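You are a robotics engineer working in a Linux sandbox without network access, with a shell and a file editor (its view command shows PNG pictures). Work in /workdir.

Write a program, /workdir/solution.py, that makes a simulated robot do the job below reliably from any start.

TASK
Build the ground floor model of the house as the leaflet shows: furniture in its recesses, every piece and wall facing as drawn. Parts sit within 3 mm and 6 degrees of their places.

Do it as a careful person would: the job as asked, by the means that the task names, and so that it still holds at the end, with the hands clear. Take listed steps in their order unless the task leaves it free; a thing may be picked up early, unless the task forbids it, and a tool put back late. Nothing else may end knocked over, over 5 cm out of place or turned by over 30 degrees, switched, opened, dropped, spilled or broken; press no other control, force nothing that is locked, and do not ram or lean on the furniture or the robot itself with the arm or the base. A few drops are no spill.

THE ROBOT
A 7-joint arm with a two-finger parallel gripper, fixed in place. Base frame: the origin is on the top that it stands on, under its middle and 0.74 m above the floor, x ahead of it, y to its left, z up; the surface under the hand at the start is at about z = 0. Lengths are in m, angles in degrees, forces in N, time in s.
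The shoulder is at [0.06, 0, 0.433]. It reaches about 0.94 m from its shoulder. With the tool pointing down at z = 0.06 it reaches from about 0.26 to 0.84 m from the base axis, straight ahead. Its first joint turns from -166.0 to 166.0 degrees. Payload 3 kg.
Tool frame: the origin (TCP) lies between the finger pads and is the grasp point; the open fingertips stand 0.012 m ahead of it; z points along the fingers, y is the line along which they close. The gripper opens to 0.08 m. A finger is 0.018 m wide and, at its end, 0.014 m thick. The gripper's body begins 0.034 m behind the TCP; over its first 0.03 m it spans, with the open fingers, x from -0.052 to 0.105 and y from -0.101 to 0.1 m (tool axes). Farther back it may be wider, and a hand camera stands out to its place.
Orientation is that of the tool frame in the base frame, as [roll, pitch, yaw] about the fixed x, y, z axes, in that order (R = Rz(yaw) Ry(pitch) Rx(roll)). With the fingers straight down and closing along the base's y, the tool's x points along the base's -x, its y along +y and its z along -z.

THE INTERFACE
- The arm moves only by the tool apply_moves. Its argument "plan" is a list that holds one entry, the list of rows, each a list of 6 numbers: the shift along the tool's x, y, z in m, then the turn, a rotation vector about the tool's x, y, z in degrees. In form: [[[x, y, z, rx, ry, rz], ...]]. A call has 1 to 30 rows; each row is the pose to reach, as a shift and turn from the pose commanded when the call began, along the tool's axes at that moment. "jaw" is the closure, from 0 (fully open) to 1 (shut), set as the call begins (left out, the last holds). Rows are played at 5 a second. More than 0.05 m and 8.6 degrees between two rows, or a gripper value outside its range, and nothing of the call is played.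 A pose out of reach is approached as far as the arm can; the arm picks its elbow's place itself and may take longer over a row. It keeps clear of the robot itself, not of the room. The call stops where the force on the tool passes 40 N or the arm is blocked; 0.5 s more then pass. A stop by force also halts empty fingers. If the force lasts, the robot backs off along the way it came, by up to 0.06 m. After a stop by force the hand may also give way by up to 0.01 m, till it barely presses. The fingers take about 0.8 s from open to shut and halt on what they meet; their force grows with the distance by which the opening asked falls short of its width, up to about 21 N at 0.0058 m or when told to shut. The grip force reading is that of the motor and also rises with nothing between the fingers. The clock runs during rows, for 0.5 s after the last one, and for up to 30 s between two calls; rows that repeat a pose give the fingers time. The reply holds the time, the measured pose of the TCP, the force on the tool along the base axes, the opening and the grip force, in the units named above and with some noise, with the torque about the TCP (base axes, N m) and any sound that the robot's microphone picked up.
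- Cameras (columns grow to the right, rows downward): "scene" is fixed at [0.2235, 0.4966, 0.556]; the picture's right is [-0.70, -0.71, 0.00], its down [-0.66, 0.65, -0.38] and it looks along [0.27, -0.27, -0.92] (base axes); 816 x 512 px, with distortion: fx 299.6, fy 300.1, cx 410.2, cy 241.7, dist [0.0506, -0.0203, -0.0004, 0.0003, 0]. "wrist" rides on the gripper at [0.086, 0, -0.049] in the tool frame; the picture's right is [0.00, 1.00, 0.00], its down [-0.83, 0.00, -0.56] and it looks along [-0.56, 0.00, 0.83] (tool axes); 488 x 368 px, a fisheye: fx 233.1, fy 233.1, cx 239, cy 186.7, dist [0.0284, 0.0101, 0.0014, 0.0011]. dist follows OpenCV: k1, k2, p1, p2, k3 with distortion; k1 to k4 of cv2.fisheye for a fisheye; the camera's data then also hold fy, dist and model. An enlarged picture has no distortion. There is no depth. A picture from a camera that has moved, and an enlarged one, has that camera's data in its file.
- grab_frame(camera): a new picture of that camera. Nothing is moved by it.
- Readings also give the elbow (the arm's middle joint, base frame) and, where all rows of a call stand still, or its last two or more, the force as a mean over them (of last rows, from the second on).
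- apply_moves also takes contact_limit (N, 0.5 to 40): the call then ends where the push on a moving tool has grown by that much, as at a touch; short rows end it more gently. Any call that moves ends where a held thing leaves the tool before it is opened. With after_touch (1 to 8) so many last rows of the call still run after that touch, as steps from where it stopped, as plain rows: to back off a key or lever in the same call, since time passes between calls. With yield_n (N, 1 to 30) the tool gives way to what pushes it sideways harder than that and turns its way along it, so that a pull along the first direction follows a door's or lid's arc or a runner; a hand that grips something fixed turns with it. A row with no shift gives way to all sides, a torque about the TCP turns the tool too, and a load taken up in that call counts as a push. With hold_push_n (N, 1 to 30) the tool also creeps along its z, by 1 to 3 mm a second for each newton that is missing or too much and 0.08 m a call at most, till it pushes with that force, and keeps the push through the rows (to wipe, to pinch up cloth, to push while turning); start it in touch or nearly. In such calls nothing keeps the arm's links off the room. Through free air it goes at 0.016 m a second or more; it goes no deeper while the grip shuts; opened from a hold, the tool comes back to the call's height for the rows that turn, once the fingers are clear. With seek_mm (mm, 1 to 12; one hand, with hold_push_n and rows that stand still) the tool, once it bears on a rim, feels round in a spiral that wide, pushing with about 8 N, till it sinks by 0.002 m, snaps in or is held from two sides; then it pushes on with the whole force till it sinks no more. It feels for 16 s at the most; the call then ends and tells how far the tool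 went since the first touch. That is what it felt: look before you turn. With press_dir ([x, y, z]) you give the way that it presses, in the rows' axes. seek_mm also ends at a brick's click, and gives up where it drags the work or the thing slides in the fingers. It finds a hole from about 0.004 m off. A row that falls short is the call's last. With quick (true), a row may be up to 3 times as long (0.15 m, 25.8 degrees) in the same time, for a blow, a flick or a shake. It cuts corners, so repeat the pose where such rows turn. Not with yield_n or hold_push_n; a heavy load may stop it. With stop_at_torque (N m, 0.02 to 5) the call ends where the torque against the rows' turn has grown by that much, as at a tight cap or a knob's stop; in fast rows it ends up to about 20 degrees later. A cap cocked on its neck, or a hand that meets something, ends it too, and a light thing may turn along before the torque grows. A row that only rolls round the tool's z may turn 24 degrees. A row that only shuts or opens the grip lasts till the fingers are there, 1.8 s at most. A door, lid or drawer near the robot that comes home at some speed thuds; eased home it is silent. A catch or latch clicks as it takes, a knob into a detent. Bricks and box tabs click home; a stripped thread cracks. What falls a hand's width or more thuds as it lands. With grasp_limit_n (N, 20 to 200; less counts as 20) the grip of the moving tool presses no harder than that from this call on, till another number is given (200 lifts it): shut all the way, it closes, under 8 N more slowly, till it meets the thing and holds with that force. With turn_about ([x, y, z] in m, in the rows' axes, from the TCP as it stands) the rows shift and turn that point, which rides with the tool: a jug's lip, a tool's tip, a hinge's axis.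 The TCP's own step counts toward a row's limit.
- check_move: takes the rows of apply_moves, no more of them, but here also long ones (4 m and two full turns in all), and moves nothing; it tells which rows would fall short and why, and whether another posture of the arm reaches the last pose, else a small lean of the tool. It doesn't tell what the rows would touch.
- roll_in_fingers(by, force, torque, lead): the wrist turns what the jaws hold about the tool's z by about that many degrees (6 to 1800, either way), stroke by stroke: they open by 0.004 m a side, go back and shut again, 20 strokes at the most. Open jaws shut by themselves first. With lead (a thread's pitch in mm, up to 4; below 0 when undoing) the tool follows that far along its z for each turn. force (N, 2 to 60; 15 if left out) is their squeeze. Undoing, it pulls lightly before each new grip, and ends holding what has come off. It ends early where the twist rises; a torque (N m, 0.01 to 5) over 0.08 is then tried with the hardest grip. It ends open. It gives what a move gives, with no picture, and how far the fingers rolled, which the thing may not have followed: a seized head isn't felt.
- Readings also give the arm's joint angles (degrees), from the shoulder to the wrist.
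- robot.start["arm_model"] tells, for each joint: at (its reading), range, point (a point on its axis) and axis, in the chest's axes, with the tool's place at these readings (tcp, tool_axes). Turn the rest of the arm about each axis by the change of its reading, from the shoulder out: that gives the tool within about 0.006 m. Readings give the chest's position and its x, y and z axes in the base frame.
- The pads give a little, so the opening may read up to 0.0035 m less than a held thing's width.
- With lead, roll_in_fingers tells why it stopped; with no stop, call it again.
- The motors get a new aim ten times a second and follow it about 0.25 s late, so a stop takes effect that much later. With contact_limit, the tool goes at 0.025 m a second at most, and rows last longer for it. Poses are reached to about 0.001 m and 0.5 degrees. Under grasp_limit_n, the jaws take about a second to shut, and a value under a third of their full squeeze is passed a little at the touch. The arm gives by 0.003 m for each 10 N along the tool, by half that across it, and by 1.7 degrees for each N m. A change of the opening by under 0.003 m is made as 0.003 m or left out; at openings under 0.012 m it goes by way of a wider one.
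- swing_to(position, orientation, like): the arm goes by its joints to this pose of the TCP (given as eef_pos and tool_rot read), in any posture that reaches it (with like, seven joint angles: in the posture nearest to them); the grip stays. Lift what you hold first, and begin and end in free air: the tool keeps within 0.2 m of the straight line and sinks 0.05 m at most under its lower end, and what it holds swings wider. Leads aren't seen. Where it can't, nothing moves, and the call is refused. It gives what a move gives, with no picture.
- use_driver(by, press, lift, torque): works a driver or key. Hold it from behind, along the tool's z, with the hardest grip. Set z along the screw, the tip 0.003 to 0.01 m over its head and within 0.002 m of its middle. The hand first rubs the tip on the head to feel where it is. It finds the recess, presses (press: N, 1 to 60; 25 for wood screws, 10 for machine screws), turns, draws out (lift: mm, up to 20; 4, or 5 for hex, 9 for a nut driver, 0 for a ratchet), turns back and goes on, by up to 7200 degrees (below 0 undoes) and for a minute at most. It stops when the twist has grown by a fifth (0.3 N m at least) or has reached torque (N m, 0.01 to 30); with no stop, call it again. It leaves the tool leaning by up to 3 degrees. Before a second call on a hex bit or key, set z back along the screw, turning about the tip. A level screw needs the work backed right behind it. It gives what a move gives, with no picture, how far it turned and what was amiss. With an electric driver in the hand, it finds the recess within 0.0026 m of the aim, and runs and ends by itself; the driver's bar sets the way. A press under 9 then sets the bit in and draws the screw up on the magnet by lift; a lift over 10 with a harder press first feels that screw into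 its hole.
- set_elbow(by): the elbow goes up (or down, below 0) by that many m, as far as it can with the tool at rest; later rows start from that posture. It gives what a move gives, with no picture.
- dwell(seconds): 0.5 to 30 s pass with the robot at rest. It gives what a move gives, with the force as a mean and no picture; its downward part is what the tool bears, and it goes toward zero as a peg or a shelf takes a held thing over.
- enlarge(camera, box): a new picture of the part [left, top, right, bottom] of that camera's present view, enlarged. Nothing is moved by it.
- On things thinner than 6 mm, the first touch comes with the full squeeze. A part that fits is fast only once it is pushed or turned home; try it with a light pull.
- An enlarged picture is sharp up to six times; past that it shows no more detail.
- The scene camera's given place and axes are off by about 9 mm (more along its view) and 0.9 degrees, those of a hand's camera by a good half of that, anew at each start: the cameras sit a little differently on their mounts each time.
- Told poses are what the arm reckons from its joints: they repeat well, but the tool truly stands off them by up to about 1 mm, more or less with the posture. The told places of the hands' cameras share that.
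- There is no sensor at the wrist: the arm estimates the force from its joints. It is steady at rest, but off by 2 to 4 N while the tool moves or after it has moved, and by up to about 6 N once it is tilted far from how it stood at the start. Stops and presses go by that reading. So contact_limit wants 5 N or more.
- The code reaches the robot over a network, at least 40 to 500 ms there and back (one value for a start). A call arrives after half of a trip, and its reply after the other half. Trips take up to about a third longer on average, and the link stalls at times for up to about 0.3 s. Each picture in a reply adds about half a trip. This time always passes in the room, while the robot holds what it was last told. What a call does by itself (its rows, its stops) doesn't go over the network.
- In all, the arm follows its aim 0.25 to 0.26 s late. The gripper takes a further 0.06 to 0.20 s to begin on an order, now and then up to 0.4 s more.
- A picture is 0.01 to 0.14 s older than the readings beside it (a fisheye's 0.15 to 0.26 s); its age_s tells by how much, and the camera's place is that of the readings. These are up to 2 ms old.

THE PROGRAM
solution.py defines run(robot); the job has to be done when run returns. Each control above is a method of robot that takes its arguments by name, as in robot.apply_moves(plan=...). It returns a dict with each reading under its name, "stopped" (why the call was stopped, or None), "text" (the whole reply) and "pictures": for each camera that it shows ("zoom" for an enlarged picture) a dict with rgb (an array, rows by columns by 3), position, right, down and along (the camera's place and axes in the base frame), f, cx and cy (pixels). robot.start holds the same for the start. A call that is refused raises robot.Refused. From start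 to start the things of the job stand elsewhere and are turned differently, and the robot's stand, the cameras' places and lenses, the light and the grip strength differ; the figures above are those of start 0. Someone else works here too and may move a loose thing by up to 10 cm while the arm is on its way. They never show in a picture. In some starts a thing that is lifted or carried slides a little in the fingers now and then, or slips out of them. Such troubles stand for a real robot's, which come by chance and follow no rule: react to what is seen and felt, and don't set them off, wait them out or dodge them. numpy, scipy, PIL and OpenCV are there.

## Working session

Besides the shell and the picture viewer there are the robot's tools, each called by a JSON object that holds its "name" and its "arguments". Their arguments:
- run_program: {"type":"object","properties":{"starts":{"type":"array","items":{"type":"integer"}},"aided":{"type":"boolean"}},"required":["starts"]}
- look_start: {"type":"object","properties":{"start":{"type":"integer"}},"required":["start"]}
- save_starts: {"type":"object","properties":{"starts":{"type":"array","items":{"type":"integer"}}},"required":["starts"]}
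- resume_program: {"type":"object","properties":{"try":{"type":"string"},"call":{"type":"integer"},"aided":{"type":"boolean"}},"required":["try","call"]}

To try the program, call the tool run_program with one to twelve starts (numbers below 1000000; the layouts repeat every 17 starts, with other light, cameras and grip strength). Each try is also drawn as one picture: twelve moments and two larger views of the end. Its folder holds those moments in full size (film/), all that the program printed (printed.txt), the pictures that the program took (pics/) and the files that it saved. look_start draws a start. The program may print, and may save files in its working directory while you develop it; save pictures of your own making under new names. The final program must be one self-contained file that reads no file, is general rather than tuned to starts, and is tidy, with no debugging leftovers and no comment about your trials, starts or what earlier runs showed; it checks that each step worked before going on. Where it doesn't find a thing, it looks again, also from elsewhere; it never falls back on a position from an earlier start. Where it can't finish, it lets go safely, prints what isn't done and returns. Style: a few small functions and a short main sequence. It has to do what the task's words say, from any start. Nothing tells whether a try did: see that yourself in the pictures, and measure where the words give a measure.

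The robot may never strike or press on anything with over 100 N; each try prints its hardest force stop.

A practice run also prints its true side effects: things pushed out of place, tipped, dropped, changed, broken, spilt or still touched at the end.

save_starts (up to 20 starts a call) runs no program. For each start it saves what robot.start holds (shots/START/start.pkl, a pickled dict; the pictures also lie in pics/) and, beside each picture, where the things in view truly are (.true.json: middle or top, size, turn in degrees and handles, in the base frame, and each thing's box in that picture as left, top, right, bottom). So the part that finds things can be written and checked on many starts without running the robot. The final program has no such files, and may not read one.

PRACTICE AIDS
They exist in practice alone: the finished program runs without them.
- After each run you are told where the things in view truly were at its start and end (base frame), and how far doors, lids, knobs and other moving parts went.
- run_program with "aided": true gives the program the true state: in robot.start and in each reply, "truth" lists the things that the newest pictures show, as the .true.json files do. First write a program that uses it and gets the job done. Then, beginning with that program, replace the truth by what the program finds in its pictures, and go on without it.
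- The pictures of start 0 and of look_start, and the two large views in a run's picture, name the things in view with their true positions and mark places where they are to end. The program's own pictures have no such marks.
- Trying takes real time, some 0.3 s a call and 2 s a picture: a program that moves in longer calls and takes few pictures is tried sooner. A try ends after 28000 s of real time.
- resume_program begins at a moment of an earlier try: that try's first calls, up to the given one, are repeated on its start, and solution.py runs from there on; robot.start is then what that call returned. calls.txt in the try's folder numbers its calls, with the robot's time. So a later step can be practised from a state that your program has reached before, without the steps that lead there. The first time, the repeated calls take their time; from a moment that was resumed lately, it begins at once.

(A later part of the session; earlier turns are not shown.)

```bash
cd /workdir && cat src/10_geometry.py src/20_things.py
```

```text
"""Builds the ground floor of the house model.

Every thing is a set of coloured blocks whose edges are fitted to enlarged pictures of the hand camera.
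Poses are 4 x 4 matrices in the base frame; a box is a pose whose axes are scaled to its half sizes.
"""
import collections
import functools
import itertools

import cv2
import numpy as np
from numpy.linalg import inv, norm
from scipy.optimize import least_squares
from scipy.spatial.transform import Rotation

MM = 1e-3
RANDOM = np.random.default_rng(0)


class Trouble(Exception):
    """A step did not work."""


# ---------------------------------------------------------------- geometry

def frame(place=(0, 0, 0), turn=(0, 0, 0)):
    """Pose(s) from a place and a rotation vector in degrees."""
    place, turn = np.broadcast_arrays(np.asarray(place, float), np.asarray(turn, float))
    T = np.tile(np.eye(4), place.shape[:-1] + (1, 1))
    T[..., :3, :3] = Rotation.from_rotvec(np.array(turn).reshape(-1, 3), degrees=True).as_matrix().reshape(turn.shape + (3,))
    T[..., :3, 3] = place
    return T


def turned(axis, degrees):
    return frame(turn=np.multiply.outer(degrees, np.eye(3)['xyz'.index(axis)]))


def raised(T, height):
    return frame((0, 0, height)) @ T


def turn_of(T):
    return Rotation.from_matrix(T[..., :3, :3]).as_rotvec(degrees=True)


def heading_of(T):
    return np.degrees(np.arctan2(T[1, 0], T[0, 0]))


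def apply(T, points):
    return points @ np.swapaxes(T[..., :3, :3], -1, -2) + (T[:, None, :3, 3] if T.ndim > 2 else T[:3, 3])


def unit(v):
    return v / (norm(v, axis=-1, keepdims=True) + 1e-12)


def between(A, B, share):
    """The poses at these shares of the straight way from A to B."""
    step = inv(A) @ B
    return A @ frame(np.multiply.outer(share, step[:3, 3]), np.multiply.outer(share, turn_of(step)))


def combined(*groups):
    """All products of one pose from each group."""
    return functools.reduce(lambda A, B: (A[:, None] @ B).reshape(-1, 4, 4), [np.reshape(g, (-1, 4, 4)) for g in groups])


def sphere(count):
    """Directions spread evenly all round."""
    z, turn = np.linspace(1, -1, count), np.arange(count) * np.pi * (3 - 5 ** 0.5)
    return np.c_[np.sqrt(1 - z * z)[:, None] * np.c_[np.cos(turn), np.sin(turn)], z]


def grid(*axes):
    return np.stack(np.meshgrid(*axes), -1).reshape(-1, len(axes))


def boxes(*spans):
    """Boxes from (x0, x1, y0, y1, z0, z1) in mm."""
    spans = np.reshape(spans, (-1, 3, 2)) * MM
    B = frame(spans.mean(2))
    B[:, :3, :3] *= np.diff(spans)[:, None, :, 0] / 2
    return B


def clearance(movers, fixed, far=0.03):
    """For each row of moving boxes, a lower bound of its gap to the fixed boxes (separating axes)."""
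    half = norm(fixed[:, :3, :3], axis=1)
    inside = np.einsum('fij,nkfi->nkfj', fixed[:, :3, :3] / half[:, None], movers[:, :, None, :3, 3] - fixed[:, :3, 3])
    rough = norm(np.maximum(abs(inside) - half, 0), axis=3) - norm(movers[..., :3, :3], axis=(2, 3))[..., None]
    n, k, f = np.nonzero(rough < far)
    A, B = np.swapaxes(movers[n, k], 1, 2)[..., :3], np.swapaxes(fixed[f], 1, 2)[..., :3]
    crossed = np.cross(A[:, :3, None], B[:, None, :3]).reshape(-1, 9, 3) + 1e-11
    axes = np.concatenate([A[:, :3], B[:, :3], crossed], 1)
    axes /= norm(axes, axis=2, keepdims=True)
    spans = abs(axes @ np.swapaxes(np.concatenate([A[:, 3:] - B[:, 3:], A[:, :3], B[:, :3]], 1), 1, 2))
    gaps = np.full(len(movers), far)
    np.minimum.at(gaps, n, (spans[..., 0] - spans[..., 1:].sum(2)).max(1))
    return gaps


def hidden(eye, points, blocks):
    """Which points lie behind these boxes, seen from the eye."""
    back = inv(blocks)
    start = back[:, :3, :3] @ eye + back[:, :3, 3]
    pace = 1 / (back[:, :3, :3] @ (points - eye).T + 1e-9)
    middle, half = -start[..., None] * pace, abs(pace)
    enter, leave = (middle - half).max(1), (middle + half).min(1)
    return ((enter < leave - 1e-6) & (leave > 0) & (enter < 1 - 0.4 * MM / norm(points - eye, axis=1))).any(0)


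def carve(box, hole):
    """What is left of a span (3 x 2) without the hole, as spans."""
    box, rest = box.copy(), []
    if (np.minimum(box[:, 1], hole[:, 1]) <= np.maximum(box[:, 0], hole[:, 0])).any():
        return [box]
    for axis in (2, 1, 0):
        for side, sign in ((0, 1), (1, -1)):
            if sign * box[axis, side] < sign * hole[axis, side]:
                rest.append(box.copy())
                rest[-1][axis, 1 - side] = box[axis, side] = hole[axis, side]
    return rest


class Shape:
    """Blocks (colour, x0, x1, y0, y1, z0, z1) in mm; a later one replaces earlier ones, and no colour cuts a hole.

    Edges and faces are sampled about every `step` mm. `rounding` is the radius of the edges above the plinth.
    """

    def __init__(self, step, *blocks, rounding=0.0):
        self.blocks, solids = blocks, []
        for number, (colour, *span) in enumerate(blocks, 1):
            span = np.reshape(span, (3, 2)).astype(float)
            solids = [(n, s) for n, old in solids for s in carve(old, span)] + [(number, span)] * bool(colour)
        self.numbers = np.array([n for n, _ in solids])
        self.boxes = boxes(*[s for _, s in solids])
        self.low, self.high = np.array([s for _, s in solids]).transpose(2, 0, 1) * MM
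        low, high = self.low.min(0), self.high.max(0)
        self.size, self.middle, self.hull = high - low, (high + low) / 2, boxes(np.c_[low, high] / MM)
        self.corners = np.array([[a[0], b[1], c[2]] for pair in zip(self.low, self.high)
                                 for a, b, c in itertools.product(pair, repeat=3)])
        cuts = [np.unique(np.r_[self.low[:, a], self.high[:, a]]) for a in range(3)]
        counts = np.ceil(self.size / step / MM).astype(int)
        runs = [np.linspace(low[a], high[a], 2 * counts[a] + 1)[1::2] + 0.03 * MM for a in range(3)]
        self.paints = np.array([-1] + [list(PAINT).index(colour or 'base') for colour, *_ in blocks])
        self.edges, self.along, inward, seams = map(np.concatenate, zip(*[self.edges_along(a, cuts, runs) for a in range(3)]))
        self.faces, self.normals, self.tints = map(np.concatenate, zip(*[self.faces_across(a, cuts, runs) for a in range(3)]))
        self.step, self.inward = step * MM, inward * rounding * MM * (self.edges[:, 2:] > 3.5 * MM)
        self.faint = seams & (rounding < 1)

    def gap(self, A, B):
        """How far its corners move between two poses."""
        return norm(apply(A @ self.hull[0], CUBE) - apply(B @ self.hull[0], CUBE), axis=-1).max(-1)

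    def block_at(self, points):
        return (((points[:, None] > self.low) & (points[:, None] < self.high)).all(2) * self.numbers).max(1)

    def edges_along(self, axis, cuts, runs):
        """Points on creases and seams, their direction, at outer creases the way into the block, and which are
        mere seams between blocks of one paint."""
        P = grid(*[runs[a] if a == axis else cuts[a] for a in range(3)])
        around = np.roll([[0, 1, 1], [0, 1, -1], [0, -1, -1], [0, -1, 1]], axis, 1)
        ring = np.array([self.block_at(P + 1e-6 * way) for way in around])
        filled = (ring > 0).sum(0)
        real = (filled % 2 == 1) | (filled == 2) & (ring.sum(0) != 2 * ring.max(0))
        inward = ((ring > 0) & (filled == 1)).T @ around.astype(float)
        seam = (self.paints[ring] == self.paints[ring].max(0)).sum(0) == 2
        return P[real], np.tile(np.eye(3)[axis], (real.sum(), 1)), inward[real], (seam & (filled == 2))[real]

    def faces_across(self, axis, cuts, runs):
        """Points on the faces, their normals and their paints."""
        P = grid(*[cuts[a] if a == axis else runs[a] for a in range(3)])
        under, over = (self.block_at(P + sign * 1e-6 * np.eye(3)[axis]) for sign in (-1, 1))
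        real = (under > 0) != (over > 0)
        return P[real], np.outer(np.sign(under - over), np.eye(3)[axis])[real], self.paints[(under + over)[real]]

    def outline(self, eye):
        """The edge points where they show from the eye (a rounded edge lies inside the sharp one), and which are crisp."""
        across = unit(np.cross(self.along, self.edges - eye))
        depth = across * self.inward
        grazed = abs(depth.sum(1)) > abs(depth).sum(1) - 1e-9
        radius = abs(self.inward).max(1, keepdims=True)
        out = np.where(grazed[:, None], -np.sign(depth.sum(1))[:, None] * across, -unit(self.inward))
        return self.edges + self.inward + radius * out, (grazed | (radius[:, 0] < MM)) & ~self.faint

    def sketches(self):
        """For each of the WAYS of looking at it: points on edges along x, y and z, on faces, and 1 mm farther along
        those edges; and the paints of the face points."""
        points, tints, rarity = [], [], np.bincount(self.tints)[self.tints] ** -0.6
        for way in WAYS:
            eye = self.middle + 0.35 * way
            edges = [RANDOM.permutation(np.flatnonzero(self.along[:, axis] * ~self.faint))[:150] for axis in range(3)]
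            edges = np.concatenate([np.resize(some[~hidden(eye, self.edges[some], self.boxes)], FACES) for some in edges])
            faces = np.argsort(-(self.normals @ way - 0.1) * rarity / RANDOM.exponential(size=len(rarity)))[:120]
            faces = np.resize(faces[~hidden(eye, self.faces[faces], self.boxes)], FACES)
            outline = self.outline(eye)[0][edges]
            points.append(np.r_[outline, self.faces[faces], outline + self.along[edges] * MM])
            tints.append(self.tints[faces])
        return np.float32(points), np.array(tints)


WAYS, EDGES, FACES = sphere(300), 72, 24
CUBE = grid([-1, 1], [-1, 1], [-1, 1])
RESTS = frame(turn=[[0, 0, 0], [90, 0, 0], [-90, 0, 0], [0, 90, 0], [0, -90, 0], [180, 0, 0]])


# ---------------------------------------------------------------- the kit, as the leaflet shows it

def both(colour, x0, x1, *rest):
    return (colour, x0, x1, *rest), (colour, -x1, -x0, *rest)


def hollow(x, y, length, width, z0, z1):
    return None, x - length / 2, x + length / 2, y - width / 2, y + width / 2, z0, z1


def wall(colour, length, height, slots, *openings):
    """Long walls are notched from above, cross walls slotted from below."""
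    span = (34.5, 63) if height == 63 else (0, 29)
    return Shape(3, (colour, -length / 2, length / 2, -3, 3, 0, height), *[hollow(x, 0, 7.2, 6, *span) for x in slots],
                 *[(None, x0, x1, -3, 3, z0, z1) for x0, x1, z0, z1 in openings])


def board(*holders):
    blocks = [('board', -120, 120, -125, 125, 0, 8)]
    for x, y, length, width in holders:
        blocks += [('board', *hollow(x, y, length + 10, width + 10, 8, 17)[1:]), hollow(x, y, length, width, 8, 17)]
    return Shape(6, *blocks)


@functools.cache
def rack(name, walls):
    """A board with these walls in their holders, as plain slabs."""
    slabs = [(c, x0, x1, y + y0, y + y1, 8, 8 + z1) for part, y in RACKS[name].items() if part in walls
             for c, x0, x1, y0, y1, _, z1 in SHAPES[part].blocks[:1]]
    return Shape(6, *SHAPES[name].blocks, *slabs)


# Log brightness, log red/green and log green/blue, each against those of the base's wood.
PAINT = {'base': (0, 0, 0), 'board': (0.1, -0.07, -0.05), 'paper': (0.3, -0.15, -0.23), 'beige': (-0.23, -0.04, -0.09),
         'teak': (-0.5, 0.27, 0.17), 'rug': (-0.85, 0.13, -0.42), 'pane': (-0.25, -0.12, -0.17), 'cream': (-0.22, -0.04, -0.08),
         'steel': (-0.3, -0.12, -0.26), 'grey': (-0.44, -0.14, -0.27), 'yellow': (-0.1, -0.05, 0.25),
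         'white': (0.2, -0.12, -0.21), 'red': (-0.4, 0.36, -0.07), 'green': (-0.35, -0.31, 0.03),
         'purple': (-0.52, 0.11, -0.4), 'blue': (-0.4, -0.24, -0.34)}
# Scales a difference of tones by how much light and shade change it.
SHADE = np.float32([[1.8, 0, 0], [4.5, 9, 0], [1.5, -3.5, 6]])
SHAPES = {
    'base': Shape(3, ('base', -122, 122, -95, 95, 0, 18), *[hollow(0, y, 228, 7.2, 11, 18) for y in (76.1, -8, -76.1)],
                  hollow(66.1, 53.1, 49.6, 29.6, 14, 18), hollow(18.1, 58.1, 21.6, 19.6, 14, 18),
                  hollow(-48, 33.2, 63.6, 39.6, 14, 18), hollow(79, -42, 27.6, 55.6, 14, 18),
                  hollow(-48, -58, 69.6, 21.6, 14, 18)),
    'sofa': Shape(1.5, ('beige', -24, 24, -14, 14, 0, 3), ('beige', -18, 18, -14, 6, 3, 15.7), ('beige', -24, 24, 6, 14, 3, 32.2),
                  *both('beige', 18, 24, -14, 6, 3, 24), rounding=2),
    'table': Shape(1.5, ('rug', -31, 31, -19, 19, 0, 3), ('teak', -28, 28, -15, 15, 24.5, 29.2),
                   *both('teak', 21.8, 25.2, 9.4, 12.6, 3, 24.5), *both('teak', 21.8, 25.2, -12.6, -9.4, 3, 24.5)),
    'cabinet': Shape(1.5, ('teak', -10, 10, -9, 9, 0, 3.1), ('teak', -7.9, 7.9, -6.4, 6.4, 3.1, 57.4),
                     ('pane', -5.6, 5.6, -6.4, -6.3, 7, 28.7), ('pane', -5.6, 5.6, -6.4, -6.3, 32.3, 53.9)),
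    'kitchen': Shape(1.5, ('cream', -34, 34, -10, 10, 0, 3), ('cream', -34, 34, -10, 9, 3, 29.7), ('teak', -34, 34, -10, 10, 29.7, 32.7),
                     ('steel', -6, 18, -6.5, 6.5, 32.6, 32.7), ('steel', -33.9, -13, 8.9, 9, 3.3, 29.7)),
    'staircase': Shape(1.5, ('grey', -13, 13, -27, 27, 0, 3),
                       *[('grey', -13, 13, 9 * k - 27, 9 * k - 18, 3, 11.1 + 8.1 * k) for k in range(6)], rounding=0.5),
    'lounge wall': wall('yellow', 226, 63, (-100, 100), (46, 86, 37, 56)),
    'spine wall': wall('white', 226, 63, (-100, 20, 100), (34, 58, 7, 54)),
    'front door wall': wall('red', 226, 63, (-100, 20, 100), (-76, -24, 37, 56), (36, 60, 7, 54)),
    'kitchen wall': wall('green', 94, 56, (-34, 34), (-12, 12, 0, 45)),
    'patio door wall': wall('purple', 178, 56, (-76, -8, 76), (12, 56.5, 0, 45)),
    'gable wall': wall('blue', 178, 56, (-76, -8, 76), (22, 46, 30, 47)),
    'long board': board(*[(0, y, 228, 7.6) for y in (5, 55, 105)]),
    'cross board': board((0, 5, 96, 7.6), (0, 55, 180, 7.6), (0, 105, 180, 7.6), (-78, -77, 21.6, 19.6)),
    'leaflet': Shape(8, ('paper', -210, 210, 0, 2, 0, 297)),
}
RACKS = {'long board': {'front door wall': 5, 'spine wall': 55, 'lounge wall': 105},
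         'cross board': {'kitchen wall': 5, 'patio door wall': 55, 'gable wall': 105}}
PLACES = {name: frame(np.multiply(place, MM), (0, 0, yaw)) for name, place, yaw in (
    ('sofa', (66.1, 53.1, 14), 0), ('table', (-48, 33.2, 14), 0), ('cabinet', (18.1, 58.1, 14), 0),
    ('kitchen', (-48, -58, 14), 0), ('staircase', (79, -42, 14), 0),
    ('lounge wall', (0, 76.1, 11), 0), ('spine wall', (0, -8, 11), 0), ('front door wall', (0, -76.1, 11), 0),
    ('kitchen wall', (20, -42, 18), 90), ('patio door wall', (-100, 0, 18), 90), ('gable wall', (100, 0, 18), 90))}
SYMMETRIC = 'table', 'kitchen wall'
# A part that could be taken for a bit of another comes after it.
SEARCH_ORDER = *RACKS['long board'], *RACKS['cross board'], 'table', 'staircase', 'sofa', 'kitchen', 'cabinet'

CAMERA = frame((0.086, 0, -0.049), (0, -34.15, 0)) @ turned('z', 90)
SHOULDER = np.array([0.06, 0, 0.433])
TABLE_TOP = boxes((-1500, 1500, -1500, 1500, -100, -0.7))
# The robot's plate with its foot, the robot's own column, and the pole beside it.
STAND = boxes((-210, 146, -135, 216, 67, 101), (-125, 125, -125, 125, 0, 67), (-100, 135, -95, 95, 100, 130),
              (-70, 130, -75, 75, 130, 245), (-5, 125, -65, 65, 245, 540), (-196, -130, 132, 198, 100, 900))
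BEHIND_LEAFLET = boxes((-215, 215, -3, 130, 0, 300))
HAND = ((-22, 22, -102, 102, -50, -34), (-27, 27, -102, 102, -80, -50), (-32, 32, -104, 106, -155, -80),
        (-52, -25, -18, 18, -83, -44), (74, 113, -15, 15, -87, -45), (30, 85, -7, 7, -103, -68), (-45, 45, -45, 45, -290, -112))


def fingers(opening, margin=0):
    """Spans of the two fingers, which flare out toward the hand."""
    y = opening / MM / 2
    return [(-w - margin, w + margin, *sorted((side * (y + a - margin), side * (y + b))), z0, z1 + margin) for side in (1, -1)
            for w, a, b, z0, z1 in ((9, 0, 14, -8, 12), (10, 4, 20, -17, -8), (11, 4, 27, -36, -17))]
```

```bash
cd /workdir && cat src/30_vision.py
```

```text
# ---------------------------------------------------------------- seeing

class View:
    """A picture as log brightness and two log colour ratios, with the camera's pose and the fingers in it."""

    def __init__(self, picture, lens, opening):
        self.told = frame(picture['position'])
        self.told[:3, :3] = Rotation.from_matrix(np.c_[picture['right'], picture['down'], picture['along']]).as_matrix()
        self.lens, self.f, self.centre = lens, picture['f'], np.array([picture['cx'], picture['cy']]) - 0.4
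        self.size = np.array(picture['rgb'].shape[1::-1])
        self.fingers = self.told @ inv(CAMERA) @ boxes(*fingers(opening, 0.6))
        r, g, b = np.log(cv2.GaussianBlur(picture['rgb'].astype('f4'), (0, 0), 0.8) + 12).transpose(2, 0, 1)
        self.tone = np.dstack([(r + g + b) / 3, r - g, g - b])

    @property
    def pose(self):
        return self.told @ self.lens.mount

    @property
    def eye(self):
        return self.pose[:3, 3]

    def pixels(self, points):
        Y = apply(inv(self.pose), points)
        return Y[..., :2] / np.maximum(Y[..., 2:], MM) * self.f + self.centre

    def sees(self, points, blocks=boxes()):
        u = self.pixels(points)
        seen = ((u > 3) & (u < self.size - 4)).all(1)
        seen[seen] = ~hidden(self.eye, points[seen], np.concatenate([self.fingers, blocks]))
        return seen

    def tones(self, u):
        return cv2.remap(self.tone, u.astype('f4').reshape(len(u), -1, 2), None, cv2.INTER_LINEAR,
                         borderMode=cv2.BORDER_REPLICATE).reshape(*u.shape[:-1], 3)

    def edges(self, shape, T, blocks):
        """The shape's edge points that are in view, their directions and how far they can be trusted."""
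        points, crisp = shape.outline(apply(inv(T), self.eye))
        seen = self.sees(apply(T, shape.edges), np.concatenate([T @ shape.boxes, blocks]))
        return apply(T, points[seen]), shape.along[seen] @ T[:3, :3].T, np.where(crisp[seen], 1, 0.3)

    def offsets(self, points, along, reach):
        """For edge points: the normal in the picture, how many pixels off the nearest edge is, and how clear."""
        u = self.pixels(points)
        tangent = unit(self.pixels(points + along * MM) - u)
        normal, k = tangent[:, ::-1] * [1, -1], np.arange(-int(reach) - 2, int(reach) + 3)
        strip = self.tones(u[:, None, None] + k[:, None, None] * normal[:, None, None]
                           + np.arange(-3, 4, 1.5)[:, None] * tangent[:, None, None]).mean(2)
        slope = norm(strip[:, 2:] - strip[:, :-2], axis=2)
        left, mid, right = slope[:, :-2], slope[:, 1:-1], slope[:, 2:]
        peak = (mid >= left) & (mid > right)
        best = (peak * mid / (mid + 0.06) * np.exp(-1.5 * (k[2:-2] / reach) ** 2)).argmax(1)
        left, mid, right, peak = (a[np.arange(len(u)), best] for a in (left, mid, right, peak))
        offset = k[2:-2][best] + peak * (left - right) / np.minimum(2 * (left + right) - 4 * mid, -1e-6)
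        return normal, offset, peak * mid ** 2 / (mid ** 2 + 0.04 ** 2)

    def clues(self, known):
        """Maps of how clear an edge runs in each of eight directions, then of how like each paint the picture is.

        The edges of known things (shapes and poses) are left out, and what they cover is NaN.
        """
        dx, dy = (cv2.Sobel(self.tone, -1, *order, scale=1 / 8) for order in ((1, 0), (0, 1)))
        double = (dy * dy - dx * dx).sum(2), -2 * (dx * dy).sum(2)
        power, turn = np.hypot(*double), np.arctan2(double[1], double[0])
        clear = power / (power + 0.025 ** 2)
        blocks = np.concatenate([STAND] + [T @ shape.boxes for shape, T in known])
        for shape, T in known:
            points, along, _ = self.edges(shape, T, blocks)
            ends = np.stack([self.pixels(points + sign * shape.step * along / 2) for sign in (-1, 1)], 1)
            cv2.polylines(clear, ends.round().astype(np.int32), False, 0, 4)
        lines = [clear * np.maximum(np.cos(turn - k * np.pi / 4), 0) ** 2 for k in range(8)]
        tone = (self.tone - np.float32(self.lens.cast)) @ SHADE
        paints = [np.exp(-((tone - np.float32(paint) @ SHADE) ** 2).sum(2)) for paint in PAINT.values()]
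        u = grid(*[np.linspace(1.5, n - 2.5, 120) for n in self.size])
        rays = np.c_[(u - self.centre) / self.f, np.ones(len(u))] @ self.pose[:3, :3].T
        floor = self.eye + rays * (self.eye[2] - 0.025) / np.maximum(-rays[:, 2:], 0.01)
        covered = hidden(self.eye, floor, np.concatenate([self.fingers, blocks[blocks[:, 2, 3] + abs(blocks[:, 2, :3]).sum(1) > 0.025]]))
        return np.float32(lines + paints), cv2.resize(cv2.dilate(np.uint8(covered).reshape(120, 120), None), self.size.tolist()) > 0

    def likeness(self, shape, poses, clues, slack):
        """For each pose and each quarter of its sketch: how well that agrees with the clues, and how much of it is in view."""
        result, (clues, covered) = np.zeros((2, 4, len(poses))), clues
        C = np.float32(inv(self.pose) @ poses)
        middle = C[:, :3, :3] @ shape.middle + C[:, :3, 3]
        rim = self.size / 2 / self.f * middle[:, 2:] + norm(shape.size) / 4
        near = np.flatnonzero((abs(middle[:, :2] - (self.size / 2 - self.centre) / self.f * middle[:, 2:]) < rim).all(1) & (middle[:, 2] > 0.05))
        if not len(near):
            return result
        radius = slack * self.f / np.median(middle[near, 2])
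        width = 2 * int(radius * 0.7) + 1
        lines = np.array([cv2.blur(cv2.dilate(m, np.ones((width, width))), (width, width)) for m in clues[:8]])
        maps = np.r_[lines - 0.7 * lines.mean(0), clues[8:]]
        maps[:, covered] = np.nan
        points, tints = shape.sketches
        for batch in np.array_split(near, len(near) // 2000 + 1):
            way = (np.einsum('nij,ni->nj', C[batch, :3, :3], -middle[batch]) @ WAYS.T).argmax(1)
            Y = C[batch, :3, :3] @ points[way].transpose(0, 2, 1) + C[batch, :3, 3:]
            u = Y[:, :2] * (self.f / np.maximum(Y[:, 2:], 0.01)) + np.float32(self.centre[:, None] + 0.5)
            u, run = u[..., :-EDGES], u[..., -EDGES:] - u[..., :EDGES]
            layer = np.c_[(np.arctan2(run[:, 1], run[:, 0]) * (8 / np.pi) + 16.5).astype(int) % 8, tints[way] + 8]
            x, y = u.astype(int).transpose(1, 0, 2)
            value = maps.take((layer * self.size[1] + y) * self.size[0] + x, mode='clip')
            inside = (x >= 0) & (y >= 0) & (x < self.size[0]) & (y < self.size[1]) & ~np.isnan(value)
            result[..., batch] = [a.reshape(len(a), 4, -1).mean(2).T for a in (np.where(inside, value, 0), inside)]
        return result


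def distinct(shape, poses, scores, count, gap):
    """The best poses, of which no two are within the gap of each other, and not all at one place."""
    order = np.argsort(-scores)[:6000]
    corners, merit, kept = apply(poses[order] @ shape.hull[0], CUBE[[0, 3, 5]]), scores[order], []
    while merit.any() and len(kept) < count:
        kept.append(merit.argmax())
        away = corners - corners[kept[-1]]
        merit = merit * (norm(away, axis=2).max(1) > gap) * np.where(norm(away.mean(1), axis=1) < 0.04, 1 - 1.5 / count, 1)
    return poses[order[kept]], scores[order[kept]]


def search(shape, poses, views, known, spread, settle=lambda poses: poses, count=60):
    """The poses that look most like the pictures, best first, and their scores.

    They are sought within about `spread` (mm along, degrees about the base axes) of the given ones.
    """
    clues, spread = [view.clues(known) for view in views], np.array(spread, float)
    while True:
        poses, slack = settle(poses), spread[0] * MM
        agreement, share = np.sum([view.likeness(shape, poses, c, slack) for view, c in zip(views, clues)], 0)
        parts = np.maximum(agreement / (share + 0.4), 0) + [[0.03], [0.03], [0.03], [0.1]]
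        poses, scores = distinct(shape, poses, parts[:3].prod(0) ** (1 / 3) * parts[3] ** 0.7, count, max(3 * slack, 6 * MM))
        if slack < 1.5 * MM:
            return poses, scores
        spread, count = spread * 0.65, max(8, count * 2 // 3)
        nudge = RANDOM.normal(size=(120, len(poses), 6)) * spread * (np.arange(120) > 0)[:, None, None]
        middles = poses[:, :3, :3] @ shape.middle + poses[:, :3, 3]
        poses = (frame(middles + nudge[..., :3] * MM, nudge[..., 3:]) @ frame(-middles) @ poses).reshape(-1, 4, 4)


def fit(shape, T, views, blocks=boxes(), reaches=(10, 7, 5, 3, 2, 2), give=(20, 20, 20, 20, 20, 20)):
    """Moves the shape till its edges lie on those of the pictures.

    `give` is how far it is likely to be off, in mm along and in degrees about its own axes.
    Returns the pose and the share of its edges that were found.
    """
    stiffness, total = 1 / (np.multiply(give, [MM] * 3 + [np.radians(1)] * 3)) ** 2, np.zeros(6)
    for reach in reaches:
        rows, centred = [np.zeros((0, 9))], T @ frame(shape.middle)
        for view in views:
            points, along, trust = view.edges(shape, T, blocks)
            if len(points):
                normal, offset, weight = view.offsets(points, along, reach)
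                Y = apply(inv(view.pose), points)
                pull = np.c_[normal, -(normal * Y[:, :2]).sum(1) / Y[:, 2]] * view.f / Y[:, 2:] @ view.pose[:3, :3].T @ T[:3, :3]
                rows.append(np.c_[pull, np.cross(apply(inv(centred), points), pull), offset, weight * trust, trust])
        rows = np.vstack(rows)
        J, offset, weight, step = rows[:, :6], rows[:, 6], rows[:, 7], np.zeros(6)
        for _ in range(4):
            W = 0.2 * weight / (1 + ((offset - J @ step) / (0.3 * reach)) ** 2)
            step = np.linalg.solve(J.T * W @ J + np.diag(stiffness), J.T * W @ offset - stiffness * total)
        total += step
        T = centred @ frame(step[:3], np.degrees(step[3:])) @ frame(-shape.middle)
    return T, (weight * np.exp(-(offset - J @ step) ** 2 / 2)).sum() / (rows[:, 8].sum() + 10)


def evidence(shape, T, views, blocks):
    """How well the pictures bear out this pose, 0 to 1: by edges in all three directions, and by smooth faces of the
    right paint. A paint with little area counts for more; what is hidden counts a little against it."""
    faces, normals, likes, tints = apply(T, shape.faces), shape.normals @ T[:3, :3].T, [[]], [np.zeros(0, int)]
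    found, due = np.zeros(3), np.full(3, 3.0)
    for view in views:
        points, along, trust = view.edges(shape, T, blocks)
        due += 0.08 * ((~hidden(view.eye, apply(T, shape.edges), T @ shape.boxes)).sum() - len(points))
        if len(points):
            _, offset, weight = view.offsets(points, along, 2)
            axis = abs(along @ T[:3, :3]).argmax(1)
            found += np.bincount(axis, trust * weight * np.exp(-offset ** 2 / 2), 3)
            due += np.bincount(axis, trust, 3)
        seen = (normals * unit(view.eye - faces)).sum(1) > 0.2
        seen[seen] = view.sees(faces[seen], np.concatenate([blocks, T @ shape.boxes]))
        if seen.any():
            tints.append(shape.tints[seen])
            tones = view.tones(view.pixels(faces[seen, None]) + 1.5 * CUBE[::2, :2])
            off = tones.mean(1) - view.lens.cast - np.array([*PAINT.values()])[tints[-1]]
            likes.append(np.exp(-0.6 * ((off @ SHADE) ** 2).sum(1)) / (1 + tones[..., 0].var(1) / 0.04 ** 2))
    tints = np.concatenate(tints)
    weights = np.bincount(tints)[tints] ** -0.6
    edges = np.exp(np.average(np.log(found / due + 0.01), weights=due ** 0.5))
    return edges * (np.concatenate(likes) @ weights / (weights.sum() + 1e-9)) ** 0.7


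class Lens:
    """How the hand camera differs from what is told: its seat on the mount, and its colour cast."""

    def __init__(self):
        self.mount, self.cast = np.eye(4), np.array([4.85, 0.21, 0.31])

    def calibrate(self, views, poses):
        """Finds the mount that makes these sightings of the base agree; returns the base's pose and the misfit."""
        told = np.array([view.told for view in views])
        seen = inv(told @ self.mount) @ poses
        level = frame((*poses[0][:2, 3], 0), (0, 0, heading_of(poses[0])))

        def misfit(x):
            off = inv(level @ frame(x[6:9] * MM, x[9:])) @ told @ frame(x[:3] * MM, x[3:6]) @ seen
            return np.r_[(np.c_[off[:, :3, 3] / MM, turn_of(off)] / [0.5, 0.5, 0.7, 0.25, 0.25, 0.1]).ravel(),
                         x / [4, 4, 9, 0.5, 0.5, 0.5, 50, 50, 0.7, 0.1, 0.1, 10]]
        x = least_squares(misfit, np.zeros(12), loss='soft_l1', f_scale=2).x
        self.mount = frame(x[:3] * MM, x[3:6])
        return level @ frame(x[6:9] * MM, x[9:]), np.sqrt(np.mean(misfit(x) ** 2))
```

```bash
cd /workdir && cat src/40_arm.py src/50_bench.py
```

```text
# ---------------------------------------------------------------- the arm

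def reading(reply):
    T = frame(reply['eef_pos'])
    T[:3, :3] = Rotation.from_euler('xyz', reply['tool_rot'], degrees=True).as_matrix()
    return T


class Arm:
    """Kinematics, clearance and moves. `pose` is the tool's pose, `load` the boxes of what it holds."""

    def __init__(self, robot):
        model = robot.start['arm_model']
        self.robot, self.rest, self.trim, self.lens = robot, reading(robot.start), np.eye(4), Lens()
        self.at, (self.least, self.most) = np.array(model['at']), np.array(model['range']).T
        self.points, self.axes = np.add(model['point'], robot.start['chest position']), unit(np.array(model['axis']))
        self.note(robot.start)

    def note(self, reply):
        self.reply, self.pose, self.joints = reply, reading(reply) @ self.trim, np.array(reply['joint angles'])
        self.opening = reply['grip_width']

    def links(self, joints):
        """Tool poses and the points and axes of the joints, for rows of joint angles."""
        T, points, axes = np.tile(np.eye(4), (len(joints), 1, 1)), [], []
        for point, axis, angle in zip(self.points, self.axes, (joints - self.at).T):
            points.append(T[:, :3, :3] @ point + T[:, :3, 3])
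            axes.append(T[:, :3, :3] @ axis)
            T = T @ frame(point, np.outer(angle, axis)) @ frame(-point)
        return T @ self.rest, np.stack(points, 1), np.stack(axes, 1)

    def solve(self, goals, seed=None):
        """Joint angles for these tool poses, elbow up, and how many degrees they keep from their limits."""
        if seed is None:
            seed = np.tile([0.0, 20, 0, 110, 0, 50, 0], (len(goals), 1))
            seed[:, 0] = np.degrees(np.arctan2(*(goals[:, :2, 3] - 0.2 * goals[:, :2, 2] - SHOULDER[:2]).T[::-1]))
            seed[:, 6] = (turn_of(inv(self.links(seed)[0]) @ goals)[:, 2] + 225) % 360 - 225
        joints = np.array(np.broadcast_to(seed, (len(goals), 7)))
        for round_ in range(24):
            T, points, axes = self.links(joints)
            miss = np.c_[goals[:, :3, 3] - T[:, :3, 3], 0.3 * np.radians(turn_of(goals @ inv(T)))]
            J = np.concatenate([np.cross(axes, T[:, None, :3, 3] - points), 0.3 * axes], 2)
            wish = np.radians(joints * [0, 0, -0.3, 0, 0, 0, 0]) * (round_ < 16)
            push = np.linalg.solve(np.swapaxes(J, 1, 2) @ J + 2e-4 * np.eye(6), (miss - np.einsum('nj,njk->nk', wish, J))[..., None])
            step = np.degrees(wish + (J @ push)[..., 0])
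            joints += step / np.maximum(1, abs(step).max(1, keepdims=True) / 25)
            joints[:, :6] = np.clip(joints[:, :6], self.least[:6], self.most[:6])
        spare = np.minimum(joints - self.least, self.most - joints) - [0, 0, 0, 24, 0, 0, 0] * (joints < 90)
        return joints, np.where(norm(miss, axis=1) < 0.5 * MM, spare.min(1), -99)

    def limbs(self, joints):
        """Boxes round the wrist and the forearm."""
        _, points, axes = self.links(joints)
        forearm = points[:, 4] - points[:, 3]
        B = np.stack([frame(points[:, 5]), frame(points[:, 4] - forearm * 0.6)], 1)
        B[:, 0, :3, :3] = np.stack([0.056 * axes[:, 6], 0.1 * axes[:, 5], 0.056 * np.cross(axes[:, 5], axes[:, 6])], 2)
        B[:, 1, :3, :3] = np.stack([0.4 * forearm, 0.08 * axes[:, 3], 0.07 * unit(np.cross(forearm, axes[:, 3]))], 2)
        return B

    def move(self, goals, step=0.04, **options):
        """Takes the tool through these poses in rows of `step`; tells whether it got there unstopped."""
        path = [self.pose]
        for goal in np.reshape(goals, (-1, 4, 4)):
            way = inv(path[-1]) @ goal
            count = int(max(norm(way[:3, 3]) / step, norm(turn_of(way)) / min(8, 400 * step))) + 1
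            path += list(between(path[-1], goal, np.arange(1, count + 1) / count))
        path += path[-1:] * 3
        for first in range(0, len(path) - 1, 30):
            rows = inv(path[first]) @ np.array(path[first + 1:first + 31])
            self.note(self.robot.apply_moves(plan=[np.c_[rows[:, :3, 3], turn_of(rows)].tolist()], **options))
            if self.reply['stopped'] or 'stopped in row' in self.reply['text']:
                return False
        return norm(self.pose[:3, 3] - path[-1][:3, 3]) < 0.005

    def grip(self, opening):
        jaw = float(np.clip(1 - opening / 0.08, 0, 1))
        self.note(self.robot.apply_moves(plan=[[[0.0] * 6] * 6], jaw=jaw))

    def settle_elbow(self, joints):
        """The arm picks its own posture on the way; brings it back to the planned one."""
        if abs(self.joints - joints).max() > 12:
            try:
                self.note(self.robot.swing_to(position=self.reply['eef_pos'], orientation=self.reply['tool_rot'],
                                              like=joints.tolist()))
                self.note(self.robot.dwell(seconds=0.5))
            except self.robot.Refused:
                pass

    def picture(self, points):
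        """An enlarged picture of the hand camera that takes in these points."""
        wrist = self.robot.start['pictures']['wrist']
        Y = apply(inv(self.pose @ CAMERA @ self.lens.mount), points)
        angle = np.arctan2(norm(Y[:, :2], axis=1), Y[:, 2])[:, None]
        u = unit(Y[:, :2]) * angle * (1 + wrist['dist'][0] * angle ** 2) * wrist['f'] + [wrist['cx'], wrist['cy']]
        size = np.array(wrist['rgb'].shape[1::-1])
        low = np.clip(u.min(0), 0, size - 60)
        high = np.clip(u.max(0), low + 60, size)
        zoom = self.robot.enlarge(camera='wrist', box=[int(v) for v in (*low, *high)])['pictures']['zoom']
        view = View(zoom, self.lens, self.opening)
        self.pose = view.told @ inv(CAMERA)
        self.trim = inv(reading(self.reply)) @ self.pose
        return view



# ---------------------------------------------------------------- the bench

class Bench:
    """The arm and what it knows of the things round it.

    `held` is the part in the hand and `hold` its pose in the tool frame; `placed` are the parts in the house;
    `views` are close pictures of parts that have not been touched since.
    """

    def __init__(self, robot):
        self.arm, self.poses, self.views, self.placed, self.taken = Arm(robot), {}, {}, set(), set()
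        self.held, self.hold, self.plan, self.failures = None, None, None, collections.Counter()

    def forget(self, name):
        self.poses.pop(name, None)
        self.views.pop(name, None)
        self.placed.discard(name)

    def known(self, *but):
        return [(SHAPES[name], T) for name, T in self.poses.items() if name not in (*but, self.held)]

    def blocks(self, *but):
        """Boxes of all that can hide a thing, but for the named things."""
        load = [self.arm.pose @ self.hold @ SHAPES[self.held].boxes] if self.held and self.held not in but else []
        return np.concatenate([STAND, *load] + [T @ shape.boxes for shape, T in self.known(*but)])

    def obstacles(self, *but):
        """Boxes of all that is to be kept clear of, but for the named things and the held one."""
        found = [TABLE_TOP, STAND]
        for name, T in self.poses.items():
            if name == 'leaflet':
                upright = frame(T[:3, 3], (0, 0, heading_of(T)))
                found += [T @ BEHIND_LEAFLET, upright @ boxes((-1500, 1500, 190, 400, 0, 1500))]
            elif name not in (*but, self.held):
                found.append(T @ (SHAPES[name].hull if name == 'base' or 'wall' in name else SHAPES[name].boxes))
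        return np.concatenate(found)

    def level_base(self):
        T = self.poses['base']
        return frame(T[:3, 3], (0, 0, heading_of(T)))

    def move_base(self, T):
        shift = T @ inv(self.poses.get('base', T))
        self.poses.update({name: shift @ self.poses[name] for name in self.placed & set(self.poses)}, base=T)

    def gaps(self, joints):
        """How far the arm, the hand and its load keep from everything, at these joint angles."""
        hand = boxes(*HAND, *fingers(self.arm.opening))
        if self.held:
            hand = np.concatenate([hand, self.hold @ SHAPES[self.held].hull])
        return clearance(np.concatenate([self.arm.links(joints)[0][:, None] @ hand, self.arm.limbs(joints)], 1), self.obstacles())

    def route(self, joints):
        """A clear way to these joint angles: straight in the joints, else higher up, else by detours."""
        arm = self.arm
        ends = np.array([arm.joints, joints])
        tools, end_gap = arm.links(ends)[0], self.gaps(ends).min()
        for attempt, margin in enumerate(np.linspace(0.022, 0.005, 48)):
            shifts = RANDOM.uniform(-0.1, 0.1, (2, 3)) * (attempt > 3)
            shifts[:, 2] = np.maximum((0, 0.17, 0.24, 0.34)[attempt % 4] - tools[:, 2, 3], 0)
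            over, spare = arm.solve(frame(shifts) @ tools, ends)
            stops = [ends[0], *over, ends[1]]
            way = np.vstack([np.linspace(a, b, int(abs(b - a).max() / 3.5) + 2)[1:] for a, b in zip(stops, stops[1:])
                             if abs(b - a).max() > 0.5] + [ends[1:]])
            if spare.min() > -1 and self.gaps(way).min() >= min(margin, end_gap - 0.002):
                return way
        return None

    def travel(self, goal):
        """Takes the tool to this pose by a clear way; tells whether there is one."""
        joints, spare = self.arm.solve(goal[None])
        way = self.route(joints[0]) if spare[0] > 0 else None
        if way is None:
            return False
        if not self.arm.move([*self.arm.links(way)[0][:-1], goal], step=0.048):
            raise Trouble('the arm was stopped on its way')
        if self.gaps(joints)[0] > 0.029:
            self.arm.settle_elbow(joints[0])
        return True

    def look(self, target, radius, distance, heading=None, steepness=60, at=None, unlike=()):
        """A picture of a ball round the target, from about this distance, heading and angle above the table.

        Views in which the thing `at` is hidden, or that are like the views `unlike`, are avoided.
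        """
        headings, slopes, lengths, aims, rolls = grid(
            np.arange(-180, 180, 15), np.arange(40, 91, 10), [1, 1.3, 1.7], [0, -18, 18], [0, -45, 45]).T
        eyes = frame(target) @ turned('z', headings + 90) @ turned('x', 90 + slopes) @ frame(np.outer(lengths, [0, 0, -distance]))
        goals = eyes @ turned('z', rolls) @ turned('x', aims) @ inv(CAMERA)
        cost = abs(slopes - steepness) * 1.5 + 60 * (lengths - 1) + abs(aims) / 2 + abs(rolls) / 2
        if heading is not None:
            cost += abs((headings - heading + 180) % 360 - 180)
        for view in unlike:
            cost += 500 * np.maximum(0, eyes[:, :3, 2] @ unit(target - view.eye) - 0.5) ** 2
        for batch in np.array_split(np.argsort(cost), 6):
            joints, spare = self.arm.solve(goals[batch])
            cost[batch] += abs(joints - self.arm.joints).max(1) / 8 + abs(joints[:, 4]) / 4
            batch = batch[(spare > 5) & (self.gaps(joints) > 0.025)]
            if at:
                points, others = apply(self.poses[at], SHAPES[at].corners), self.blocks(at)
                cost[batch] += [150 * hidden(eye, points, others).mean() for eye in eyes[batch, :3, 3]]
            for i in batch[np.argsort(cost[batch])][:8]:
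                if self.travel(goals[i]):
                    return self.arm.picture(target + radius * np.r_[eyes[i, :3, :2].T, -eyes[i, :3, :2].T])
        raise Trouble('there is no place to look from')
```

```bash
cd /workdir && cat src/60_finding.py
```

```text
# ---------------------------------------------------------------- finding things

def spots(step):
    """Places on the table within the arm's reach."""
    places = grid(np.arange(-0.4, 1, step), np.arange(-0.9, 0.9, step), [0])
    reach = norm(places[:, :2] - SHOULDER[:2], axis=1)
    return places[(reach > 0.1) & (reach < 0.92)]


def bearing_of(place):
    return np.degrees(np.arctan2(*(place - SHOULDER)[1::-1]))


def overlook(bench, reach, bearing):
    """A picture from high up of the table round this place; places near the robot are seen from outside."""
    place = apply(turned('z', bearing), np.array([reach, 0, 0])) + SHOULDER * [1, 1, 0]
    return bench.look(place, 0.27, 0.5, bearing + 180 * (reach < 0.4), 60 if reach > 0.6 else 70)


def find_large(shape, views, known, lean=0):
    """The pose of a large thing that stands flat on the table, or None."""
    poses = combined(frame(spots(0.025)), turned('z', np.arange(0, 360, 10)), turned('x', lean))
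    poses = search(shape, poses, views, known, (13, 13, 0, 0, 0, 5))[0]
    blocks = np.concatenate([STAND] + [T @ other.boxes for other, T in known])
    guesses = [*poses[:4], *poses[0] @ frame(grid(np.arange(-0.04, 0.041, 0.008), [0], [0]))] if len(poses) else []
    fits = [fit(shape, T, views, blocks, (7, 5, 3, 2, 2), (10, 10, 2, 1, 0.3, 3)) for T in guesses]
    T, quality = max(fits, key=lambda found: found[1], default=(None, 0))
    return T if quality > 0.35 else None


def find_base(bench):
    first = bearing_of(bench.poses['base'][:3, 3]) if 'base' in bench.poses else 35
    for turn in (0, -30, 30, -70, 70, -110):
        view = overlook(bench, 0.45, first + turn)
        T = find_large(SHAPES['base'], [view], [])
        if T is not None:
            return bench.move_base(T)
    raise Trouble('the base is not to be seen')


def calibrate(bench, wide_views):
    """Finds the camera's true seat and colour cast, and the base's exact pose, from all round the base."""
    shape, lens, T = SHAPES['base'], bench.arm.lens, bench.poses['base']
    top, bearing = apply(T, shape.faces[shape.faces[:, 2] > 0.0179]), bearing_of(T[:3, 3])
    near = [bench.look(top.mean(0), 0.15, 0.28, bearing + turn, steepness)
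            for turn, steepness in ((180, 70), (-90, 50), (0, 85), (90, 60))]
    views, blocks = near + [view for view in wide_views if view.sees(top).mean() > 0.7], bench.blocks('base')
    for reaches in ((30, 20, 12, 7, 5, 3, 2), (7, 5, 3, 2, 2), (3, 2, 2)):
        guesses = T @ frame(grid(*[[0, -0.008, 0.008][:3 if reaches[0] > 10 else 1]] * 2, [0]))
        poses = [max((fit(shape, G, [view], blocks, reaches) for G in guesses), key=lambda found: found[1])[0] for view in views]
        T, misfit = lens.calibrate(views, np.array(poses))
    if misfit > 3:
        raise Trouble('the pictures of the base do not agree')
    bench.move_base(T)
    lens.cast = np.median(np.vstack([view.tones(view.pixels(top[view.sees(top, blocks), None]))[:, 0] for view in near]), 0)


def find_fixtures(bench, views):
    """Finds the leaflet and the boards, and with these the walls in their holders."""
    known = [(SHAPES[name], bench.poses[name]) for name in ('base', *bench.placed) if name in bench.poses]
    for name in ('leaflet', *RACKS):
        walls = tuple(wall for wall in RACKS.get(name, ()) if wall not in bench.taken)
        shape = rack(name, walls) if walls else SHAPES[name]
        T = find_large(shape, views, known, -27 if name == 'leaflet' else 0)
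        if T is None:
            raise Trouble(f'the {name} is not to be seen')
        known.append((shape, T))
        bench.poses.update({wall: T @ frame((0, RACKS[name][wall] * MM, 0.008)) for wall in walls}, **{name: T})


def settler(bench, shape):
    """A function that lets poses of the shape down on the table, the boards or the base."""
    feet = np.unique(np.r_[shape.corners[(shape.corners @ sphere(40).T).argmax(0)], shape.edges[::len(shape.edges) // 12]], axis=0)

    def settle(poses):
        points = apply(poses, feet)
        ground = np.zeros(points.shape[:2])
        for name in (*RACKS, 'base'):
            inside = abs((points[..., :2] - bench.poses[name][:2, 3]) @ bench.poses[name][:2, :2]) < SHAPES[name].size[:2] / 2
            ground[inside.all(2)] = SHAPES[name].blocks[0][-1] * MM
        poses = poses.copy()
        poses[:, 2, 3] += (ground - points[..., 2]).max(1)
        return poses
    return settle


def twins(name, T):
    """The poses in which the part looks just as it does in this one."""
    return T @ turned('z', [0, 180] if name in SYMMETRIC else [0])


def recognise(bench, name, views):
    """How the part lies near its last pose: the pose, its score and the score of the next best reading."""
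    shape, T, blocks = SHAPES[name], bench.poses[name], bench.blocks(name)
    turns = np.r_[combined(turned('z', np.arange(0, 360, 15)), RESTS), frame(turn=Rotation.random(800, 0).as_rotvec(degrees=True))]
    poses = combined(frame(apply(T, shape.middle) + grid(*[np.arange(-2, 3) * 0.007] * 2, [0])), turns, frame(-shape.middle))
    found = search(shape, poses, views, bench.known(name), (4, 4, 0, 8, 8, 8), settler(bench, shape), 40)[0]
    flips = [Q for Q in combined(turned('z', [0, 90, 180, 270]), RESTS) if abs(abs(Q[:3, :3]) @ shape.size - shape.size).max() < 0.006]

    def judged(guesses):
        fits = [fit(shape, guess, views, blocks)[0] for guess in guesses]
        return [(pose, evidence(shape, pose, views, blocks) * ('wall' not in name or pose[2, 2] > -0.7)) for pose in fits]
    readings = judged([T, *found[:5]])
    readings += judged(max(readings, key=lambda r: r[1])[0] @ frame(shape.middle) @ np.array(flips) @ frame(-shape.middle))
    T, score = max(readings, key=lambda r: r[1])
    return T, score, max([s for pose, s in readings if shape.gap(twins(name, T), pose).min() > 0.008], default=0)


def inspect(bench, name):
    """Looks at the part from several sides till it is plain how it lies; tells whether it is there at all."""
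    shape, views = SHAPES[name], []
    radius = norm(shape.size) / 2 + 0.025
    for least, enough in ((0, 1), (0.15, 0.36), (0.2, 0.25), (0.2, 0.25), (0.2, 0.2)):
        views.append(bench.look(apply(bench.poses[name], shape.middle), radius, max(0.2, 2 * radius), None, 55, name, views))
        if least:
            bench.poses[name], score, rival = recognise(bench, name, views)
            if score < least:
                bench.forget(name)
                return False
            if score > enough and rival < 0.92 * score:
                break
    bench.views[name] = views
    return True


def find_part(bench, name, views, places):
    """Searches those of the places where the pictures show edges of no known thing; tells whether the part is found."""
    shape, known, busy = SHAPES[name], bench.known(name), np.zeros(len(places))
    for view in views:
        clues, covered = view.clues(known)
        edginess, u = cv2.blur(clues[:8].sum(0) * ~covered, (21, 21)), np.float32(view.pixels(places + [0, 0, 0.02]))
        busy = np.maximum(busy, cv2.remap(edginess, u[None], None, cv2.INTER_NEAREST)[0])
    free = clearance(frame(places + [0, 0, 0.015])[:, None] @ boxes((-1, 1) * 3), STAND) > 0.005
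    leaflet = apply(inv(bench.poses['leaflet']), places)
    places = places[(busy > 0.45) & free & ((leaflet[:, 1] < 0) | (abs(leaflet[:, 0]) > 0.25))]
    for _ in range(3):
        poses = combined(frame(places), turned('z', np.arange(0, 360, 20)), RESTS, frame(-shape.middle))
        if len(poses):
            bench.poses[name] = search(shape, poses, views, known, (6, 6, 0, 6, 6, 10), settler(bench, shape))[0][0]
            places = places[norm((places - apply(bench.poses[name], shape.middle))[:, :2], axis=1) > 0.025]
            if inspect(bench, name):
                return True
    return False


def round_the_kit(bench, margin):
    """Places within this margin of the base and the boards."""
    places = spots(0.012)
    outside = [abs(apply(inv(bench.poses[name]), places)) - SHAPES[name].size / 2 for name in ('base', *RACKS)]
    return places[np.max(outside, 2).min(0) < margin]


def find_again(bench, name, place):
    """Searches round the place where the part was; tells whether it is found."""
    views, places = [], spots(0.012)
    for _ in range(2):
        views.append(bench.look(place, 0.17, 0.36, None, 65, unlike=views))
    return find_part(bench, name, views, places[norm((places - place)[:, :2], axis=1) < 0.15])


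def survey(bench):
    """Finds the base, the fixtures and the parts that are not accounted for."""
    find_base(bench)
    bearing = bearing_of(bench.poses['base'][:3, 3])
    stations = (0.45, 10), (0.67, -30), (0.67, 0), (0.67, 30), (0.3, 55), (0.3, 0), (0.3, -55)
    views = [overlook(bench, reach, bearing + turn) for reach, turn in stations]
    find_fixtures(bench, views)
    calibrate(bench, views)
    find_fixtures(bench, views)
    missing = [name for name in SEARCH_ORDER if name not in bench.poses]
    for margin, stations in ((0.13, ()), (0.25, ((0.55, 45), (0.5, 20), (0.5, -20), (0.55, -45), (0.3, -25), (0.3, 25), (0.3, 85)))):
        views += [overlook(bench, reach, bearing + turn) for reach, turn in stations if missing]
        missing = [name for name in missing if not find_part(bench, name, views, round_the_kit(bench, margin))]
```

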